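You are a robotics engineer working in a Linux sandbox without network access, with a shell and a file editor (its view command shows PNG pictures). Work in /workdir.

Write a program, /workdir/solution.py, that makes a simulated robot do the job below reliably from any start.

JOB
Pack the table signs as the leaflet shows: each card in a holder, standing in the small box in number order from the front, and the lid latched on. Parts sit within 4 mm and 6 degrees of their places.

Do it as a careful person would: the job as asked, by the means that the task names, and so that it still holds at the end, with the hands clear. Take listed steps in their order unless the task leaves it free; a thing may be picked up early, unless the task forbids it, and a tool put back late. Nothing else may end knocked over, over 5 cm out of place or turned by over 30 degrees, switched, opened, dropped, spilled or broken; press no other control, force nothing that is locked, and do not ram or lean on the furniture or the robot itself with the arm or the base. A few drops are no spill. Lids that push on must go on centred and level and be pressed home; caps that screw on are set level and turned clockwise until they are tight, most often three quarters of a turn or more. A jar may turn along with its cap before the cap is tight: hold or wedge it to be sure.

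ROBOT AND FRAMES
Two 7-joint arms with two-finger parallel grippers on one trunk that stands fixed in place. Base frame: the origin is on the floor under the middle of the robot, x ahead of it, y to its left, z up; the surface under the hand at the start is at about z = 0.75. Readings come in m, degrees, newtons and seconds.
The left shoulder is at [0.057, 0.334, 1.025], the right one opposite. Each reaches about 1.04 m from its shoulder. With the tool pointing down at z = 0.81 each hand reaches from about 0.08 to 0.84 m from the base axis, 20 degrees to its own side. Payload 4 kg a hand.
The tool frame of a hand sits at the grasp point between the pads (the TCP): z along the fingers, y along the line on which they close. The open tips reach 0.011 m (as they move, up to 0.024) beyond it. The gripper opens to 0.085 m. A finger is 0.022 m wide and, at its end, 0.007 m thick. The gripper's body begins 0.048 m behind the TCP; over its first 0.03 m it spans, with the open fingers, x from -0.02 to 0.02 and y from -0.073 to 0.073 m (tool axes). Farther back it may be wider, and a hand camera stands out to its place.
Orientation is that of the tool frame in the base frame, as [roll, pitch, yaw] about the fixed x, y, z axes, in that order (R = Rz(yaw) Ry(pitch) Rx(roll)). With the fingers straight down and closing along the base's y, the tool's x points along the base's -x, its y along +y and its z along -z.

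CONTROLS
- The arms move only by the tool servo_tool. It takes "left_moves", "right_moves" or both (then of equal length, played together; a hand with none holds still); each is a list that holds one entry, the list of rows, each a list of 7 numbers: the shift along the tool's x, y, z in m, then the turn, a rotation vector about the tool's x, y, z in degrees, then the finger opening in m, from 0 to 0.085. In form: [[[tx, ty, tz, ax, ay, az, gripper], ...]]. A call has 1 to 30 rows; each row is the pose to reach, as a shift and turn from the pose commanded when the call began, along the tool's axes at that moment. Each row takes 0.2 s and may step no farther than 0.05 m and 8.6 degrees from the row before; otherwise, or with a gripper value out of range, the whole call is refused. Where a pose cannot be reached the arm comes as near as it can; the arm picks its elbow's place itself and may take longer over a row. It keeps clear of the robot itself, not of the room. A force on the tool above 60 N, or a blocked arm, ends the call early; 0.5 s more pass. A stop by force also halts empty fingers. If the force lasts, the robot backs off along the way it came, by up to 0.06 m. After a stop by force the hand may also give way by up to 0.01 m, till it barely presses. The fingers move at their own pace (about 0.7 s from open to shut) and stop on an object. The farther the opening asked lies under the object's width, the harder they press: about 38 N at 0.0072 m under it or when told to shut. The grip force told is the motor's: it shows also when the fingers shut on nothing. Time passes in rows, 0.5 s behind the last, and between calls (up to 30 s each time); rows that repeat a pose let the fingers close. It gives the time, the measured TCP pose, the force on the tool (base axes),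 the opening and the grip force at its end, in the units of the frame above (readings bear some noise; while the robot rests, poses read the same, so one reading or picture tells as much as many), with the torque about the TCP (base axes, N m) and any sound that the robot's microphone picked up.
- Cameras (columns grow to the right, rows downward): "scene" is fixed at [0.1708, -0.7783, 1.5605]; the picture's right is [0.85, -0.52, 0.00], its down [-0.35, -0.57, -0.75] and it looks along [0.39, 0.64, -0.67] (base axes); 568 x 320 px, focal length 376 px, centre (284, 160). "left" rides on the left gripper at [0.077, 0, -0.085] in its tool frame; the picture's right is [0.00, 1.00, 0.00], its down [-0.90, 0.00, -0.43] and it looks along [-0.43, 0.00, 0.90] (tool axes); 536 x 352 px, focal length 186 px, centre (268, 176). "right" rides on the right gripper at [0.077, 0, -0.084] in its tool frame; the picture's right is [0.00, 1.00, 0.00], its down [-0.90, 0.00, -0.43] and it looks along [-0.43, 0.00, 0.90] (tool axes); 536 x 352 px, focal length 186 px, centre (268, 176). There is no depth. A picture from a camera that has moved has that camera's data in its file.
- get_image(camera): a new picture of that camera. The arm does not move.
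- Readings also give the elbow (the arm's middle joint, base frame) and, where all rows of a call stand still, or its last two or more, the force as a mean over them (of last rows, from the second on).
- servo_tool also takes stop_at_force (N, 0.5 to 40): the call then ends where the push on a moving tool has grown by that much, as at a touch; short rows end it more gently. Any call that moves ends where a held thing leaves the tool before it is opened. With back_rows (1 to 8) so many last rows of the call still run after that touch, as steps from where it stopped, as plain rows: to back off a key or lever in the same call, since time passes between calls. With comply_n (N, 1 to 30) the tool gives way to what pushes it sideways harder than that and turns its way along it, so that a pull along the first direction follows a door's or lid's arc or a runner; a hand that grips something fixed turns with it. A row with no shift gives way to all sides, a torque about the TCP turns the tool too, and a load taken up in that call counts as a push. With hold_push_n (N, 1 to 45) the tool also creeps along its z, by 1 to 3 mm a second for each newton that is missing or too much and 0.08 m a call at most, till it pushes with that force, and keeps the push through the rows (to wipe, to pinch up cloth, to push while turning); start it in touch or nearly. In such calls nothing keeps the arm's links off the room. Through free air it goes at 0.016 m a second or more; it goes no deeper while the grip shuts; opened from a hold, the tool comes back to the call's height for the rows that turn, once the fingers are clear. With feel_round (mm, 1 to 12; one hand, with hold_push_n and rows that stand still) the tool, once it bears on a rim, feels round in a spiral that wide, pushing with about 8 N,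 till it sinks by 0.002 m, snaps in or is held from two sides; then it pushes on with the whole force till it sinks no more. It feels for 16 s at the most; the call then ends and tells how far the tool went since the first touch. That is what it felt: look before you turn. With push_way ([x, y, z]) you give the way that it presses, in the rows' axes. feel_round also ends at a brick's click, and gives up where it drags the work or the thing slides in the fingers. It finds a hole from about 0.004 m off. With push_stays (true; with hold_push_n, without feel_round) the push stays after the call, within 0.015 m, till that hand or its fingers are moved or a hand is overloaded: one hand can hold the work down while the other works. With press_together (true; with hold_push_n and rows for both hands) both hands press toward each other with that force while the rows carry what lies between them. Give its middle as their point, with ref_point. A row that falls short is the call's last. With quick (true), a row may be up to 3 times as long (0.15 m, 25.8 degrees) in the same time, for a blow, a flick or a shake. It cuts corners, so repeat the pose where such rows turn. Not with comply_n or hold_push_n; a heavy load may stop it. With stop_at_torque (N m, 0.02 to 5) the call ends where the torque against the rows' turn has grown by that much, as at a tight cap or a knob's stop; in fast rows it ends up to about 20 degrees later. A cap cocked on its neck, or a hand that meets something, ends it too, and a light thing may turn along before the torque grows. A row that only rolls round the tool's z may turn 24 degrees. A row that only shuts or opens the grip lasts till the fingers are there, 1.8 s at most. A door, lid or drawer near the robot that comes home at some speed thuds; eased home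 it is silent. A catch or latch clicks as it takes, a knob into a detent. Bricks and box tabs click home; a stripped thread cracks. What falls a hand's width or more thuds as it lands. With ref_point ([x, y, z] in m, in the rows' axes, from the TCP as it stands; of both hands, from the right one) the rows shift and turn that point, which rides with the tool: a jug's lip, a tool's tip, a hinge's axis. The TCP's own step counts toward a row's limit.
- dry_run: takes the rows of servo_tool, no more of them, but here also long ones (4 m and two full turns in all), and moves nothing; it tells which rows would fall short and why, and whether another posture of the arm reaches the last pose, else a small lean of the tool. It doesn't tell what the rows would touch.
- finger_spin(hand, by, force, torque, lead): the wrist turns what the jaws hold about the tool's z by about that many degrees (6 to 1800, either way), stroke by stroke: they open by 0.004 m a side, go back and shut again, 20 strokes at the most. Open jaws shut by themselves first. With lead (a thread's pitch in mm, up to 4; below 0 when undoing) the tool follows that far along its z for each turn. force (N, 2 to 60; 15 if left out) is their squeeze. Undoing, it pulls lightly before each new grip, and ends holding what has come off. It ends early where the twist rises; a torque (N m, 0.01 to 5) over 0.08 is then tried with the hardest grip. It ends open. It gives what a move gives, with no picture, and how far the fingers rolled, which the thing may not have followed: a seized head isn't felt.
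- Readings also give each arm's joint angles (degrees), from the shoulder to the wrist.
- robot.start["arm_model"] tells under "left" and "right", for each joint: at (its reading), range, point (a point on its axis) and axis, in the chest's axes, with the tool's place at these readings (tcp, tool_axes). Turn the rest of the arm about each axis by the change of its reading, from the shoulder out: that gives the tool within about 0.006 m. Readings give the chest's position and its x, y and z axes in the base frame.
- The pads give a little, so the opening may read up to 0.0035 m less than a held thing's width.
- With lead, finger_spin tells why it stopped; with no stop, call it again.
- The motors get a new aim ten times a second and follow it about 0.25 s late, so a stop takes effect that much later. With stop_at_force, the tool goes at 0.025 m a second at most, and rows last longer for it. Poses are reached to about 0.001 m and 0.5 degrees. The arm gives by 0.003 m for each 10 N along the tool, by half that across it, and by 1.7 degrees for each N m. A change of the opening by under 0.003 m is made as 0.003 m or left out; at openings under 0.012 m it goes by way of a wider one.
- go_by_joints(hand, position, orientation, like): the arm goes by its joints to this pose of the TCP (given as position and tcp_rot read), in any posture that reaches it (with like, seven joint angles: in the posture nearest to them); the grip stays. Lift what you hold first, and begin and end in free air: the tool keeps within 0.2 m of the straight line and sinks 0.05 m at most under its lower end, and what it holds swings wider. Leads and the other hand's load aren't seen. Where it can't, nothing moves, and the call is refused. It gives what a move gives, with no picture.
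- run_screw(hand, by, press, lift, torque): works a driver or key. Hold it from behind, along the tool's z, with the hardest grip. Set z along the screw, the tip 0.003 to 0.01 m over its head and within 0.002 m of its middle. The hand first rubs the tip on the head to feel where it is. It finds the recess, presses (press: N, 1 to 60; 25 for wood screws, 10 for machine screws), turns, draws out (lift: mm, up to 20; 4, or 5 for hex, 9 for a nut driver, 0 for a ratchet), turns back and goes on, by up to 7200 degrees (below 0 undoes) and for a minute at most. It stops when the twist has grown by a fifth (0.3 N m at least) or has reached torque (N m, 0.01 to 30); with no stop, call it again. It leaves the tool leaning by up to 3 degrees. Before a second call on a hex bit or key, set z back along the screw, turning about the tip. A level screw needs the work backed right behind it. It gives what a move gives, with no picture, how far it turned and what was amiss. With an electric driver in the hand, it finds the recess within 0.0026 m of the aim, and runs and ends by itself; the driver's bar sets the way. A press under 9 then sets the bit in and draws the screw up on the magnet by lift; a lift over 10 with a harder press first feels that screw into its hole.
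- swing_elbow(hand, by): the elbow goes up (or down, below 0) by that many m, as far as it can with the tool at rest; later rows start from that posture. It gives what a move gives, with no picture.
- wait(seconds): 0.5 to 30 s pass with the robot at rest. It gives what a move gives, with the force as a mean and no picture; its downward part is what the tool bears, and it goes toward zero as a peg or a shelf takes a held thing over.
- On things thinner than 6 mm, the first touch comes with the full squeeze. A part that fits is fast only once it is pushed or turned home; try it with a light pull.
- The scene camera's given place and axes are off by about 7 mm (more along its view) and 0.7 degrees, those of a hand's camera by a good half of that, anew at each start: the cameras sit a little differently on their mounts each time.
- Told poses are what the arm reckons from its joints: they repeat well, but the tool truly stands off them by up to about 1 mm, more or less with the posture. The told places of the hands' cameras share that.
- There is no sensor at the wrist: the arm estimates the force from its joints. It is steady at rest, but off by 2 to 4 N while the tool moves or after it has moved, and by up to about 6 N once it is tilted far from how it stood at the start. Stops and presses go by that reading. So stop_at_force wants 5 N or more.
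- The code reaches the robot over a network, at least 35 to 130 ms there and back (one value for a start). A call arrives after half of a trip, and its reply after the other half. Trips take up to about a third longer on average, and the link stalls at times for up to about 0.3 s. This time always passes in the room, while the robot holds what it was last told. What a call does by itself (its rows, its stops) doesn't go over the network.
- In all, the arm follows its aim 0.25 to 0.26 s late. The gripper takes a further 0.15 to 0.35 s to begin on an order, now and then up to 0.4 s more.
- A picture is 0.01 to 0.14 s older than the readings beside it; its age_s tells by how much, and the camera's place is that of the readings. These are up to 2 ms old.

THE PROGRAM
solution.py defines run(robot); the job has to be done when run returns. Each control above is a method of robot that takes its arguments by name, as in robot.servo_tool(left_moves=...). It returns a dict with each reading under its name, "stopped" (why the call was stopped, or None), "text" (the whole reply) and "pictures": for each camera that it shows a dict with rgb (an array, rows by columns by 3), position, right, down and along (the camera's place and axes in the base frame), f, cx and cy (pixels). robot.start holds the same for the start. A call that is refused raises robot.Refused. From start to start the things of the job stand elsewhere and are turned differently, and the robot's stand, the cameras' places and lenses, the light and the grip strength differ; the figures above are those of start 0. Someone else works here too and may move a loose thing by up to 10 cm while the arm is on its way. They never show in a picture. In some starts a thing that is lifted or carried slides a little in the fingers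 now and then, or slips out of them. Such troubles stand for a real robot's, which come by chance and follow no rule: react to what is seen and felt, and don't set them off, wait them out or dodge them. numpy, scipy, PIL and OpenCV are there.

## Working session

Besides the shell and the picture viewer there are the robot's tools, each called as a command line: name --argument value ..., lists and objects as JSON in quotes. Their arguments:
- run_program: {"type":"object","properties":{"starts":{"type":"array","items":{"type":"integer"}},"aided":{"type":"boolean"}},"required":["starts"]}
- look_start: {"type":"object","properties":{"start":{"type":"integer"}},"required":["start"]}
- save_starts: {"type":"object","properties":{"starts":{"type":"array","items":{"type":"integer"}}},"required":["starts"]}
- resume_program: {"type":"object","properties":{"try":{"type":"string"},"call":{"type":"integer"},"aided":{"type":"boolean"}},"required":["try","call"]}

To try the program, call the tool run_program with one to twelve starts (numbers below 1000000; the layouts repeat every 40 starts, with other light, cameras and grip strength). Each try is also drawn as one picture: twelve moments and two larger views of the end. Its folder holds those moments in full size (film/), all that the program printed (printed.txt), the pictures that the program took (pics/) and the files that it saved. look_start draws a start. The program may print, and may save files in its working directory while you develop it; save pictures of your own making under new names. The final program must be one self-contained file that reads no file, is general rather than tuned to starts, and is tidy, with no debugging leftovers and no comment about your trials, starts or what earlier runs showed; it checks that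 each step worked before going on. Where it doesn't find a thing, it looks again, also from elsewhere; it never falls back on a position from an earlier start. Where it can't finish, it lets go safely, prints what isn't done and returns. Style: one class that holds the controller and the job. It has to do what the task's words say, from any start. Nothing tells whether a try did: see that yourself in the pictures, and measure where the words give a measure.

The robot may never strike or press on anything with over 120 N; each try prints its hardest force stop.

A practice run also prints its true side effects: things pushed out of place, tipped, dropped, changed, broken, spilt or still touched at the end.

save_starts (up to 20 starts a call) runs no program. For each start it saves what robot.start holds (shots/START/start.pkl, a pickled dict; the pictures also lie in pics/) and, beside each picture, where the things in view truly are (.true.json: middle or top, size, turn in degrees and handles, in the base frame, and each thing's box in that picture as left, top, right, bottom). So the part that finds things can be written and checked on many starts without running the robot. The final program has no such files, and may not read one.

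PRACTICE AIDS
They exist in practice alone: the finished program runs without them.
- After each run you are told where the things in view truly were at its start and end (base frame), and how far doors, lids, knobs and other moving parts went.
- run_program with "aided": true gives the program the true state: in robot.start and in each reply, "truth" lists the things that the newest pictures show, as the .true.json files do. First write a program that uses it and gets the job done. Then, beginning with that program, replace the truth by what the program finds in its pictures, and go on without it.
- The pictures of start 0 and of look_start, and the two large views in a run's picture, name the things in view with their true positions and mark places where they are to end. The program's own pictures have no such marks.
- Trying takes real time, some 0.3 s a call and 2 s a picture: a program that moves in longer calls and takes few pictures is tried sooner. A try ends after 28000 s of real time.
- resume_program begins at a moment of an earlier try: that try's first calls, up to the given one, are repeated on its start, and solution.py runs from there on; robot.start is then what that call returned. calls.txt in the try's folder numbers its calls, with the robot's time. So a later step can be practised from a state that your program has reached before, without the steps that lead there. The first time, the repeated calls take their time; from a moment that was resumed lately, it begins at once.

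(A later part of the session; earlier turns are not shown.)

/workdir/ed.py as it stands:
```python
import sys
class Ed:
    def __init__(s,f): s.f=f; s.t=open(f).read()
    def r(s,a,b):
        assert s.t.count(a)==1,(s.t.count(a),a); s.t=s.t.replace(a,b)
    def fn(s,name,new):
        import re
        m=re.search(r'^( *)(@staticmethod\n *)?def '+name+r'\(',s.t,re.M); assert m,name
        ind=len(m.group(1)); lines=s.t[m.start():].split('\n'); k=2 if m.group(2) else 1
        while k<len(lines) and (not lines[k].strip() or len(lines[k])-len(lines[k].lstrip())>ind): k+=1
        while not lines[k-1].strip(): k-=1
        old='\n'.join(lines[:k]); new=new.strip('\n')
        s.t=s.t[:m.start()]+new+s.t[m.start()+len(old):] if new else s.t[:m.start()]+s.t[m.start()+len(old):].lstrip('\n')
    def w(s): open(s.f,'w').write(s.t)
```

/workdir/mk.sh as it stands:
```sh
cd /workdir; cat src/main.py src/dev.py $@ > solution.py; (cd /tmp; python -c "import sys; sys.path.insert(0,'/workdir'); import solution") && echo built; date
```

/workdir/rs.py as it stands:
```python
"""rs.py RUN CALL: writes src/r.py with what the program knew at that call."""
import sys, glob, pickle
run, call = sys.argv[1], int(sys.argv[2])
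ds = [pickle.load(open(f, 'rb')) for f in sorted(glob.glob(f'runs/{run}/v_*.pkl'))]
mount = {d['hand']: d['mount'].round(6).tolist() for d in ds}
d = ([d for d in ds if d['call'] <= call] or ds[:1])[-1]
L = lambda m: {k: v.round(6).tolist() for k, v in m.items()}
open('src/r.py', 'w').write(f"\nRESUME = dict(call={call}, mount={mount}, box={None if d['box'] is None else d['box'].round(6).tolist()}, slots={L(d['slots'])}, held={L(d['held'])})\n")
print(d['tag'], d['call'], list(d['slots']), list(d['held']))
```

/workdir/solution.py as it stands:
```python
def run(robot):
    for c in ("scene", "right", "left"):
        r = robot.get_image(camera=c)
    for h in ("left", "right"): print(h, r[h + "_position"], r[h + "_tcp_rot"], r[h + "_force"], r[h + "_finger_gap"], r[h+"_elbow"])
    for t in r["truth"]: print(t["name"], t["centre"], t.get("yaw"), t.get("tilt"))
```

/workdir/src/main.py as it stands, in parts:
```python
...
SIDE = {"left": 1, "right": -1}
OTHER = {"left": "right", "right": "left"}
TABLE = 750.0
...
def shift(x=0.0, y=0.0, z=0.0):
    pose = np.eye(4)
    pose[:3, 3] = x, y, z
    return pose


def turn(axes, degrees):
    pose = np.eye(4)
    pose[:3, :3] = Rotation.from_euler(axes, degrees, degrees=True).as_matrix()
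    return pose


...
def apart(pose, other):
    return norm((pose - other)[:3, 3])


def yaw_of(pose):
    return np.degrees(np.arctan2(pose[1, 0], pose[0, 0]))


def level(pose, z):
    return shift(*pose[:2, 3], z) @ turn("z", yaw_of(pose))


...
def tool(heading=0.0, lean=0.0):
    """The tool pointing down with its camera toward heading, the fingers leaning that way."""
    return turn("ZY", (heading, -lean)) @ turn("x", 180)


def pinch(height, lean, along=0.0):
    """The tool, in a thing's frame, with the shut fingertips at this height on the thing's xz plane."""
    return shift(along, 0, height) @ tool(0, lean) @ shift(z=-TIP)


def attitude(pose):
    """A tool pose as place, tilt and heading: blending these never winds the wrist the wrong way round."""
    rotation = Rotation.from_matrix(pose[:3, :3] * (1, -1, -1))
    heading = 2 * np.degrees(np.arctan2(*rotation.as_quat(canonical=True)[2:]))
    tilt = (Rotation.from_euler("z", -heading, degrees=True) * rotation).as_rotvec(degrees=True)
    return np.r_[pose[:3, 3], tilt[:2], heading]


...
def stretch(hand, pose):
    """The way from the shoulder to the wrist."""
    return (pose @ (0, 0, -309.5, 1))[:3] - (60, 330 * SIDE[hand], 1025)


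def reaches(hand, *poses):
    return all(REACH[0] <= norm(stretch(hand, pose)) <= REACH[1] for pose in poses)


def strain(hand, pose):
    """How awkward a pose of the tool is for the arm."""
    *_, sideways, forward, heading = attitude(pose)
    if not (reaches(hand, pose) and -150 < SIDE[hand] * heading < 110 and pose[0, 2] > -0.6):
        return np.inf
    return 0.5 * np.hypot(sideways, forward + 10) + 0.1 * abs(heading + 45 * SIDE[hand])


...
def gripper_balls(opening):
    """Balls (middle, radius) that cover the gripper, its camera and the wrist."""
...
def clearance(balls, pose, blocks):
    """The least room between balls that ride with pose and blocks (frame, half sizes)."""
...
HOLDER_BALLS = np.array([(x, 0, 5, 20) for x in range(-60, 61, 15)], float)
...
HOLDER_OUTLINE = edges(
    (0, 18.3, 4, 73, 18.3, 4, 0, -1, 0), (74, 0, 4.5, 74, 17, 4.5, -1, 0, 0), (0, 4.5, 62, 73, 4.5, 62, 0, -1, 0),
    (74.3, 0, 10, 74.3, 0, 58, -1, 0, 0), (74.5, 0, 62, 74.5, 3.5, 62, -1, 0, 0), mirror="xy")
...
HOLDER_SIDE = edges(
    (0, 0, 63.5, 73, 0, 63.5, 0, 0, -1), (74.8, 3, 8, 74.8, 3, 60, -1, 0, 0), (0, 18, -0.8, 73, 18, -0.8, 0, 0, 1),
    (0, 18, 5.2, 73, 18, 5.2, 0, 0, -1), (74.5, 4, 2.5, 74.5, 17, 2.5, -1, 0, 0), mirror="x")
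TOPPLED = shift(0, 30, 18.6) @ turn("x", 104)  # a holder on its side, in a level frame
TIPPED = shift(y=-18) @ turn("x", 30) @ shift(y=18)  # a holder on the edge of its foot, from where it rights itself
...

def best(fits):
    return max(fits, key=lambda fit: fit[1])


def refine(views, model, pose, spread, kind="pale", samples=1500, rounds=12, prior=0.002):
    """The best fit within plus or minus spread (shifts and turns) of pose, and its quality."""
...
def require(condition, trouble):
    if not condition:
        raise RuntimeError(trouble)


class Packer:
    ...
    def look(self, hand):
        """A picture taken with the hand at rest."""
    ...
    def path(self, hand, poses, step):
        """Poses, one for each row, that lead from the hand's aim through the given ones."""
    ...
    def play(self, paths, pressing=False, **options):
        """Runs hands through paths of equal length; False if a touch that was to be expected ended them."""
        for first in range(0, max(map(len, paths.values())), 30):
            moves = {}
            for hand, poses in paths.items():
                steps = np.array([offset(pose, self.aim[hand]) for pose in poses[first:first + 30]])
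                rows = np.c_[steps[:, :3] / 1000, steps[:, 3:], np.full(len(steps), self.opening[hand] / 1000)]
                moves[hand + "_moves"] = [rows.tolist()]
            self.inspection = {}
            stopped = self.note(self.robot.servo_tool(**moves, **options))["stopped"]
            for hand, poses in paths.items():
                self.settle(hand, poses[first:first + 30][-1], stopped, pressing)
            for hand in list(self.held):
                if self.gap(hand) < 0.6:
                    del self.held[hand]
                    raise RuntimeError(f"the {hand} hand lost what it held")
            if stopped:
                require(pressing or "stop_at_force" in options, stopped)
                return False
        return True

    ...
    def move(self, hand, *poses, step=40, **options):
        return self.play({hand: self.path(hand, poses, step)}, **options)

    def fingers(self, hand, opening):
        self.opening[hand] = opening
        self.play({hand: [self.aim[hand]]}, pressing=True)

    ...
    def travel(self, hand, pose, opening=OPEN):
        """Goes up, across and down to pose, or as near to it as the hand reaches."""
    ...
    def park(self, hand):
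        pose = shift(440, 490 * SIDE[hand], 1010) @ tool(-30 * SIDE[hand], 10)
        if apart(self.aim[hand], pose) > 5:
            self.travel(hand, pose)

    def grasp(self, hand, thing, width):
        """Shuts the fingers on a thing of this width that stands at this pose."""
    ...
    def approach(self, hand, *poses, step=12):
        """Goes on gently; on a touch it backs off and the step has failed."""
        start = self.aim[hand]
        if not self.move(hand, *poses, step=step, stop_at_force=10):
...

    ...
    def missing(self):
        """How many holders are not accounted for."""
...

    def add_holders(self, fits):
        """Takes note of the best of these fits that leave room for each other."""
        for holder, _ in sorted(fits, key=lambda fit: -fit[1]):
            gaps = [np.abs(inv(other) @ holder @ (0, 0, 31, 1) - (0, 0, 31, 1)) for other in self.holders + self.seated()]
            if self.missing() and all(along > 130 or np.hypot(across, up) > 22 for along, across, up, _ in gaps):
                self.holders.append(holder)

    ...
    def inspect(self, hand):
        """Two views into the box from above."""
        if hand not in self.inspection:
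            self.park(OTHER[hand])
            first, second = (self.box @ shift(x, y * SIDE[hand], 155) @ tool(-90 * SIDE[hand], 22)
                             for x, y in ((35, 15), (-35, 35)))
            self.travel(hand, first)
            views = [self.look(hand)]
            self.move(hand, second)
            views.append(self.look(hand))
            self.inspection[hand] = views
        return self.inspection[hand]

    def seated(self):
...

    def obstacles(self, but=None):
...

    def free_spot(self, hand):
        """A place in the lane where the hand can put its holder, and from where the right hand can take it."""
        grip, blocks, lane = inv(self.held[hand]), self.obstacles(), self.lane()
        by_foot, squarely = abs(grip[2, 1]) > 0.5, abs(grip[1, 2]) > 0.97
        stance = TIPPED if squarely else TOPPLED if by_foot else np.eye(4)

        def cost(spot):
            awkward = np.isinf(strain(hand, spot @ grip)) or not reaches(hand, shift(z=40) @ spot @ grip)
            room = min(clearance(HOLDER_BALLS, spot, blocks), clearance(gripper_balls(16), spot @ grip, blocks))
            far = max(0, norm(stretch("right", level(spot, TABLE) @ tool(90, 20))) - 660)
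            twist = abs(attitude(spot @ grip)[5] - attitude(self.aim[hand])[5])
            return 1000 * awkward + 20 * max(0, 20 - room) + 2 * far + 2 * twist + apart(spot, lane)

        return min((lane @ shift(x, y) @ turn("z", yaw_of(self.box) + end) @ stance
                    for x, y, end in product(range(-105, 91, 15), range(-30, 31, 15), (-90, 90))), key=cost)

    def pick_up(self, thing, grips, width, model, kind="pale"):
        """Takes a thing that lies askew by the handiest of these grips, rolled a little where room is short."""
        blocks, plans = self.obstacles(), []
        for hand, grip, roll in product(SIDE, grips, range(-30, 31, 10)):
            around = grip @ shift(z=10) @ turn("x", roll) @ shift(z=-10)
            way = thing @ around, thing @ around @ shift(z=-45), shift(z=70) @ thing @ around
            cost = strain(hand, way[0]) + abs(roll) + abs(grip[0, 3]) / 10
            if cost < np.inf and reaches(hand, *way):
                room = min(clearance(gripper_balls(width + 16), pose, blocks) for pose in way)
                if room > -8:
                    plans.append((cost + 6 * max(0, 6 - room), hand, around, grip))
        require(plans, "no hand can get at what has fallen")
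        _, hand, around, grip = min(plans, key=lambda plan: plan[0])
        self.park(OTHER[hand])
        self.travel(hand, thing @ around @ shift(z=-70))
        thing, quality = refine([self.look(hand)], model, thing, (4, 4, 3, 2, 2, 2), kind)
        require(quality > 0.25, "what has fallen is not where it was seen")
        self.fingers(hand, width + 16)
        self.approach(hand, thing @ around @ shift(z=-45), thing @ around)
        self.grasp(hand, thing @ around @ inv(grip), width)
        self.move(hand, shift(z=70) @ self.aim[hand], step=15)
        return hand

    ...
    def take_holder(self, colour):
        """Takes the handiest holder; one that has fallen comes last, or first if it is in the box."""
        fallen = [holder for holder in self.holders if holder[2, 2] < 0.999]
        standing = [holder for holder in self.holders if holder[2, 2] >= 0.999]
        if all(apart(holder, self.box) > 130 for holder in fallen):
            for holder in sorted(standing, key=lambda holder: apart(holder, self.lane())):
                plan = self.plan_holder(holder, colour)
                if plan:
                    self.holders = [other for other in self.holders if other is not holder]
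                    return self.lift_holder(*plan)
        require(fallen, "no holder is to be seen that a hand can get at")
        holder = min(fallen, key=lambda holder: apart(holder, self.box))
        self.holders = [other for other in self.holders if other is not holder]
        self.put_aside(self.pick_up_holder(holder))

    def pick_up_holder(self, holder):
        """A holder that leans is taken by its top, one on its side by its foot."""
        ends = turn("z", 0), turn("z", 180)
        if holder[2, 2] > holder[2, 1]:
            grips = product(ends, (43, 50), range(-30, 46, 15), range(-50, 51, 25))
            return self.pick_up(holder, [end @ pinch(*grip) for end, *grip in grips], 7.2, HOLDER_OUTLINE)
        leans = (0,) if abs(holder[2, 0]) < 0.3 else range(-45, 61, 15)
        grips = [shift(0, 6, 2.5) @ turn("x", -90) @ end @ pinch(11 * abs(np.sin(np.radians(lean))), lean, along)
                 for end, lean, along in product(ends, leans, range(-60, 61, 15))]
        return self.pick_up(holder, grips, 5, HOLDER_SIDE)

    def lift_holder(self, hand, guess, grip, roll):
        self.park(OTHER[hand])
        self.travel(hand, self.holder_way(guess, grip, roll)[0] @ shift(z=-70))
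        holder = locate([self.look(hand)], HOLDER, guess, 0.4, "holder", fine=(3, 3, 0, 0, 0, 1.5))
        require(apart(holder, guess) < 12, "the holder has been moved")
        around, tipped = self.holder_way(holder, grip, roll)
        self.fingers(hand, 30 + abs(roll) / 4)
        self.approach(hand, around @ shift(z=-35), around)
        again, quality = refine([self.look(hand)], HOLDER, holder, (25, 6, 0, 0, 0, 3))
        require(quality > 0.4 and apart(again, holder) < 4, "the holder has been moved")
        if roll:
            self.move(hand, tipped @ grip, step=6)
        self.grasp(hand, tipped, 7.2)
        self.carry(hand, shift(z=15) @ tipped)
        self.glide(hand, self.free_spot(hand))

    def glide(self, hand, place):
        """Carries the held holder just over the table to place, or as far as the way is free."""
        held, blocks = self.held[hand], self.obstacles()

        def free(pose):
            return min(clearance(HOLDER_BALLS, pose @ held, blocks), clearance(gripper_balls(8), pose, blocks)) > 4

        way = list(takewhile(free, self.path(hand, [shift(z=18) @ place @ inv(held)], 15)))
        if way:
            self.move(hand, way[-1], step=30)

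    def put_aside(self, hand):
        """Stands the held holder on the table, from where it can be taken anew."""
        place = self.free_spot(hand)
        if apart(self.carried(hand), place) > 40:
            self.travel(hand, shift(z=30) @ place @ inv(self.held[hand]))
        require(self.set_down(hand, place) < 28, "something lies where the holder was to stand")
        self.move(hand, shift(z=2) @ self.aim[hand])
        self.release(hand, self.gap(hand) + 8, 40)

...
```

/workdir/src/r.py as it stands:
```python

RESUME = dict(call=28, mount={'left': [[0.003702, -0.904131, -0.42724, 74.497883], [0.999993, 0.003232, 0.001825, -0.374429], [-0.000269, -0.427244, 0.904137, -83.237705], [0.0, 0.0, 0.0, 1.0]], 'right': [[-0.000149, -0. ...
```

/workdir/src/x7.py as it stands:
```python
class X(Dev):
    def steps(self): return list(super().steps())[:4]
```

View /workdir/v/a.png

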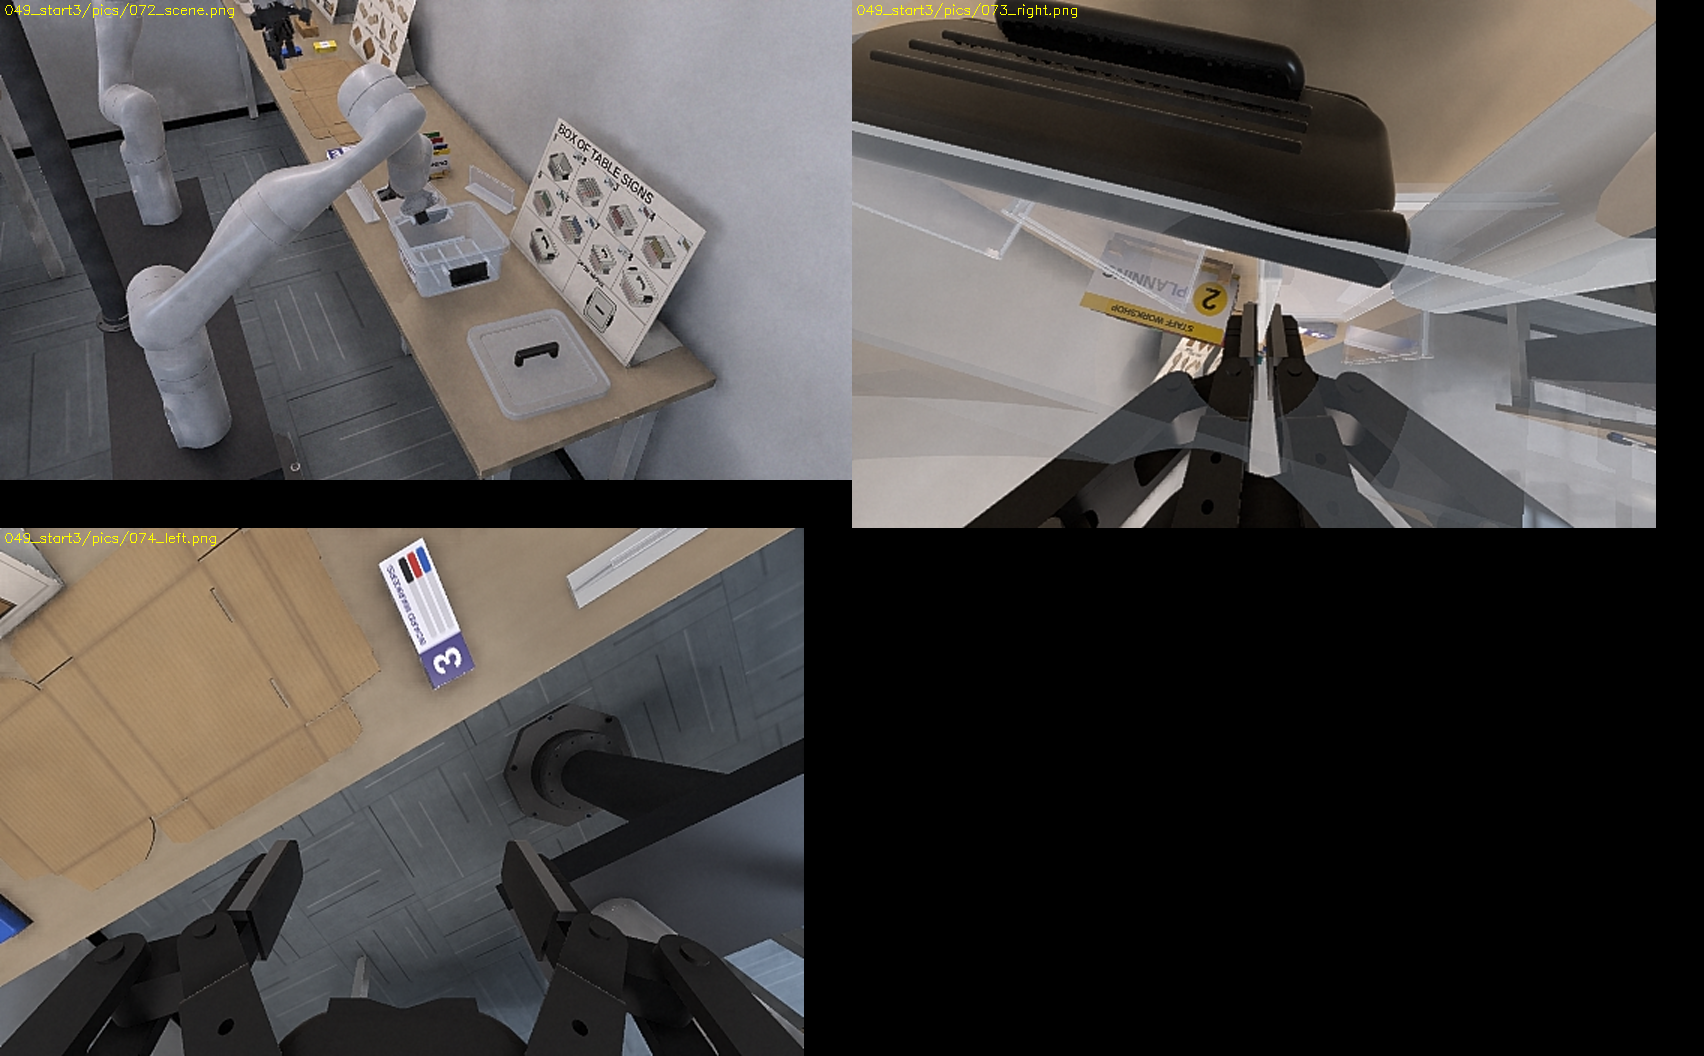

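```bash
cd /workdir; cat > /tmp/e1.py <<'EOF'
import sys; sys.path.insert(0,'/workdir')
from ed import Ed
e=Ed('/workdir/src/main.py')
e.r('''            gaps = [np.abs(inv(other) @ holder @ (0, 0, 31, 1) - (0, 0, 31, 1)) for other in self.holders + self.seated()]
            if self.missing() and all(along > 130 or np.hypot(across, up) > 22 for along, across, up, _ in gaps):
''','''            gaps = [inv(other) @ holder @ (0, 0, 31, 1) for other in self.holders + self.seated()]
            if self.missing() and all(abs(x) > 130 or np.hypot(y, z - 31) > 22 for x, y, z, _ in gaps):
''')
e.fn('free_spot','''    def free_spot(self, hand, grip):
        """A place in the lane, if there is one, for a holder that is held so; best where the right hand gets at it."""
        by_foot, squarely = abs(grip[2, 1]) > 0.5, abs(grip[1, 2]) > 0.97
        stance = TIPPED if squarely else TOPPLED if by_foot else np.eye(4)
        blocks, lane, spots = self.obstacles(), self.lane(), []
        for x, y, end in product(range(-105, 91, 15), range(-45, 46, 15), (-90, 90)):
            spot = lane @ shift(x, y) @ turn("z", yaw_of(self.box) + end) @ stance
            if strain(hand, spot @ grip) < np.inf and reaches(hand, shift(z=40) @ spot @ grip):
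                room = min(clearance(HOLDER_BALLS, spot, blocks), clearance(gripper_balls(16), spot @ grip, blocks))
                far = max(0, norm(stretch("right", level(spot, TABLE) @ tool(90, 20))) - 660)
                twist = abs(attitude(spot @ grip)[5] - attitude(self.aim[hand])[5])
                if room > 0:
                    spots.append((20 * max(0, 20 - room) + 2 * far + 2 * twist + apart(spot, lane), spot))
        return min(spots, key=first, default=(0, None))[1]
''')
e.fn('pick_up','''    def pick_up(self, thing, grips, width, model, kind="pale", usable=lambda hand, grip: True):
        """Takes a thing that lies askew by the handiest of these grips, rolled a little where room is short."""
        blocks, plans = self.obstacles(), []
        for hand, (cost, grip), roll in product(SIDE, grips, range(-30, 31, 10)):
            around = grip @ shift(z=10) @ turn("x", roll) @ shift(z=-10)
            way = thing @ around, thing @ around @ shift(z=-45), shift(z=110) @ thing @ around
            cost += strain(hand, way[0]) + abs(roll)
            if cost < np.inf and reaches(hand, *way):
                room = min(clearance(gripper_balls(width + 16), pose, blocks) for pose in way)
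                if room > -6:
                    plans.append((cost + 6 * max(0, 6 - room), hand, grip, around))
        plan = next((plan[1:] for plan in sorted(plans, key=first) if usable(*plan[1:3])), None)
        require(plan, "no hand can get at what has fallen")
        hand, grip, around = plan
        self.park(OTHER[hand])
        self.travel(hand, thing @ around @ shift(z=-70))
        thing, quality = refine([self.look(hand)], model, thing, (4, 4, 3, 2, 2, 2), kind)
        require(quality > 0.25, "what has fallen is not where it was seen")
        self.fingers(hand, width + 16)
        self.approach(hand, thing @ around @ shift(z=-45), thing @ around)
        self.grasp(hand, thing @ around @ inv(grip), width)
        self.move(hand, shift(z=110) @ self.aim[hand], step=15)
        return hand
''')
e.fn('pick_up_holder','''    def pick_up_holder(self, holder):
        """A holder that leans is taken by its top, one on its side by its foot."""
        on_side, grips = holder[2, 1] > holder[2, 2], []
        for end, lean, along in product((0, 180), range(0, 46, 15), range(-60, 61, 15)):
            cost, end = lean + abs(along) / 10, turn("z", end)
            if on_side:
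                grips.append((cost, shift(0, 6, 2.5) @ turn("x", -90) @ end @ pinch(lean / 6, lean, along)))
            else:
                grips += [(cost, end @ pinch(43, lean, along)), (cost + 10, end @ pinch(50, lean, along))]
        return self.pick_up(holder, grips, *((5, HOLDER_SIDE) if on_side else (7.2, HOLDER_OUTLINE)),
                            usable=lambda hand, grip: self.free_spot(hand, grip) is not None)
''')
e.r('''        self.glide(hand, self.free_spot(hand))
''','''        self.glide(hand)
''')
e.r('''    def glide(self, hand, place):
        """Carries the held holder just over the table to place, or as far as the way is free."""
        held, blocks = self.held[hand], self.obstacles()
''','''    def glide(self, hand):
        """Carries the held holder just over the table toward a free spot, as far as the way is free."""
        held, blocks = self.held[hand], self.obstacles()
        place = self.free_spot(hand, inv(held))
''')
e.r('''        way = list(takewhile(free, self.path(hand, [shift(z=18) @ place @ inv(held)], 15)))
''','''        way = place is not None and list(takewhile(free, self.path(hand, [shift(z=18) @ place @ inv(held)], 15)))
''')
e.r('''        place = self.free_spot(hand)
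''','''        place = self.free_spot(hand, inv(self.held[hand]))
        require(place is not None, "there is no room to put the holder down")
''')
e.r('''def best(fits):''','''def first(entry):
    return entry[0]


def best(fits):''')
e.r('''            first, second = (self.box @ shift(x, y * SIDE[hand], 155) @ tool(-90 * SIDE[hand], 22)
                             for x, y in ((35, 15), (-35, 35)))
            self.travel(hand, first)
            views = [self.look(hand)]
            self.move(hand, second)
''','''            rear, front = (self.box @ shift(x, y * SIDE[hand], 155) @ tool(-90 * SIDE[hand], 22)
                           for x, y in ((35, 15), (-35, 35)))
            self.travel(hand, rear)
            views = [self.look(hand)]
            self.move(hand, front)
''')
e.r('''        for first in range(0, max(map(len, paths.values())), 30):''','''        for row in range(0, max(map(len, paths.values())), 30):''')
e.r('''for pose in poses[first:first + 30]])''','''for pose in poses[row:row + 30]])''')
e.r('''poses[first:first + 30][-1]''','''poses[row:row + 30][-1]''')
e.w()
s=open('/workdir/src/main.py').read().replace('key=lambda plan: plan[0]','key=first'); open('/workdir/src/main.py','w').write(s)
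EOF
python /tmp/e1.py; awk 'length>120{print FILENAME": "FNR}' src/main.py
python rs.py 047_start3 28; sh mk.sh src/r.py src/x7.py
```

```text
enter_bay 28 [] []
built
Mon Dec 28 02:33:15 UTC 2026
```

resume_program --try "047_start3" --call 28 --aided true

```text
start 3: the program ran to its end; ended at 406 s after 162 calls; force stops 0; side effects: none; picture: runs/050_start3/film.png
truly, at the start (base frame, m): small clear box middle [0.607, -0.134, 0.797], turned -92.0 degrees; lid with the black handle middle [0.646, -0.438, 0.769], turned 175.0 degrees; acrylic sign holder middle [0.513, 0.16, 0.781], turned 91.0 degrees; red table card middle [0.706, 0.272, 0.791], turned -7.0 degrees; acrylic sign holder middle [0.582, 0.077, 0.781], turned -91.0 degrees; yellow table card middle [0.699, 0.212, 0.791], turned -7.0 degrees; acrylic sign holder middle [0.664, 0.096, 0.781], turned -85.0 degrees; green table card middle [0.71, 0.302, 0.791], turned -7.0 degrees; acrylic sign holder middle [0.812, 0.062, 0.781], turned -73.0 degrees; blue table card middle [0.702, 0.238, 0.791], turned -7.0 degrees; marker pack middle [0.565, 0.385, 0.759], turned -3.0 degrees; right latch of the small box middle [0.603, -0.247, 0.81], turned to 158.0 degrees (shut 0.0, open 158.0); card rack middle [0.704, 0.255, 0.76], turned -7.0 degrees; left latch of the small box middle [0.611, -0.02, 0.81], turned to 158.0 degrees (shut 0.0, open 158.0); red timer middle [0.715, 0.385, 0.759], turned -95.0 degrees; brown kit box inner wall middle [0.64, 0.481, 0.751], turned to -0.0 degrees (shut 90.0, open 0.0)
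truly, at the end (base frame, m): small clear box middle [0.607, -0.134, 0.797], turned -92.0 degrees; lid with the black handle middle [0.646, -0.438, 0.769], turned 175.0 degrees; acrylic sign holder middle [0.545, -0.132, 0.785], turned 88.0 degrees; red table card middle [0.706, 0.272, 0.791], turned -7.0 degrees; acrylic sign holder middle [0.628, -0.135, 0.785], turned -92.0 degrees; yellow table card middle [0.699, 0.212, 0.791], turned -7.0 degrees; acrylic sign holder middle [0.669, -0.136, 0.785], turned -93.0 degrees; green table card middle [0.71, 0.302, 0.791], turned -7.0 degrees; acrylic sign holder middle [0.587, -0.132, 0.785], turned -92.0 degrees; blue table card middle [0.702, 0.238, 0.791], turned -7.0 degrees; brown kit box left front ear middle [0.517, 0.541, 0.751], turned to -0.0 degrees (shut 90.0, open 0.0); marker pack middle [0.565, 0.385, 0.759], turned -3.0 degrees; brown kit box inner wall middle [0.64, 0.481, 0.751], turned to -0.0 degrees (shut 90.0, open 0.0); brown kit box wall top middle [0.64, 0.51, 0.751], turned to -0.0 degrees (shut 90.0, open 0.0); brown kit box front wall middle [0.64, 0.54, 0.751], turned to -0.0 degrees (shut 90.0, open 0.0); right latch of the small box middle [0.603, -0.247, 0.81], turned to 157.8 degrees (shut 0.0, open 158.0)
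truly, parts that move: right latch of the small box turns from 0 (shut) to 158 (open) degrees: 158 at the start, 157.8 to 158 on the way, 157.8 at the end; left latch of the small box turns from 0 (shut) to 158 (open) degrees: 158 at the start, 157.8 to 158 on the way, 157.8 at the end; brown kit box inner wall turns from 90 (shut) to 0 (open) degrees: -0 at the start, -0 to -0 on the way, -0 at the end; brown kit box left front ear turns from 90 (shut) to 0 (open) degrees: -0 at the start, -0 to -0 on the way, -0 at the end; brown kit box left side turns from 90 (shut) to 0 (open) degrees: 0 at the start, 0 to 0 on the way, 0 at the end; brown kit box wall top turns from 90 (shut) to 0 (open) degrees: -0 at the start, -0 to -0 on the way, -0 at the end; brown kit box front wall turns from 90 (shut) to 0 (open) degrees: -0 at the start, -0 to -0 on the way, -0 at the end
  (call 32, picture 0)
  pick_up [55.9 -8.3 73.4] [100.6 -54.7  -6.9] call 45 picture 6
    by left [ 658.3 -122.2  981.8    9.3  -69.8   -3. ] gap 4.4 call 52
  (call 63, picture 9)
  pick_up [-36.6 233.7   8.6] [101.6   0.1 -91.3] call 137 picture 30
    by right [602.9  99.6 902.4  -9.6   0.6  88.8] gap 4.7 call 143
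  (call 156, picture 33)
The signs are packed and the lid is latched.
t 406.1 calls 190 pictures 44
```

```bash
cd /workdir; sh mk.sh src/x6.py
```

```text
built
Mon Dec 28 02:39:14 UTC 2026
```

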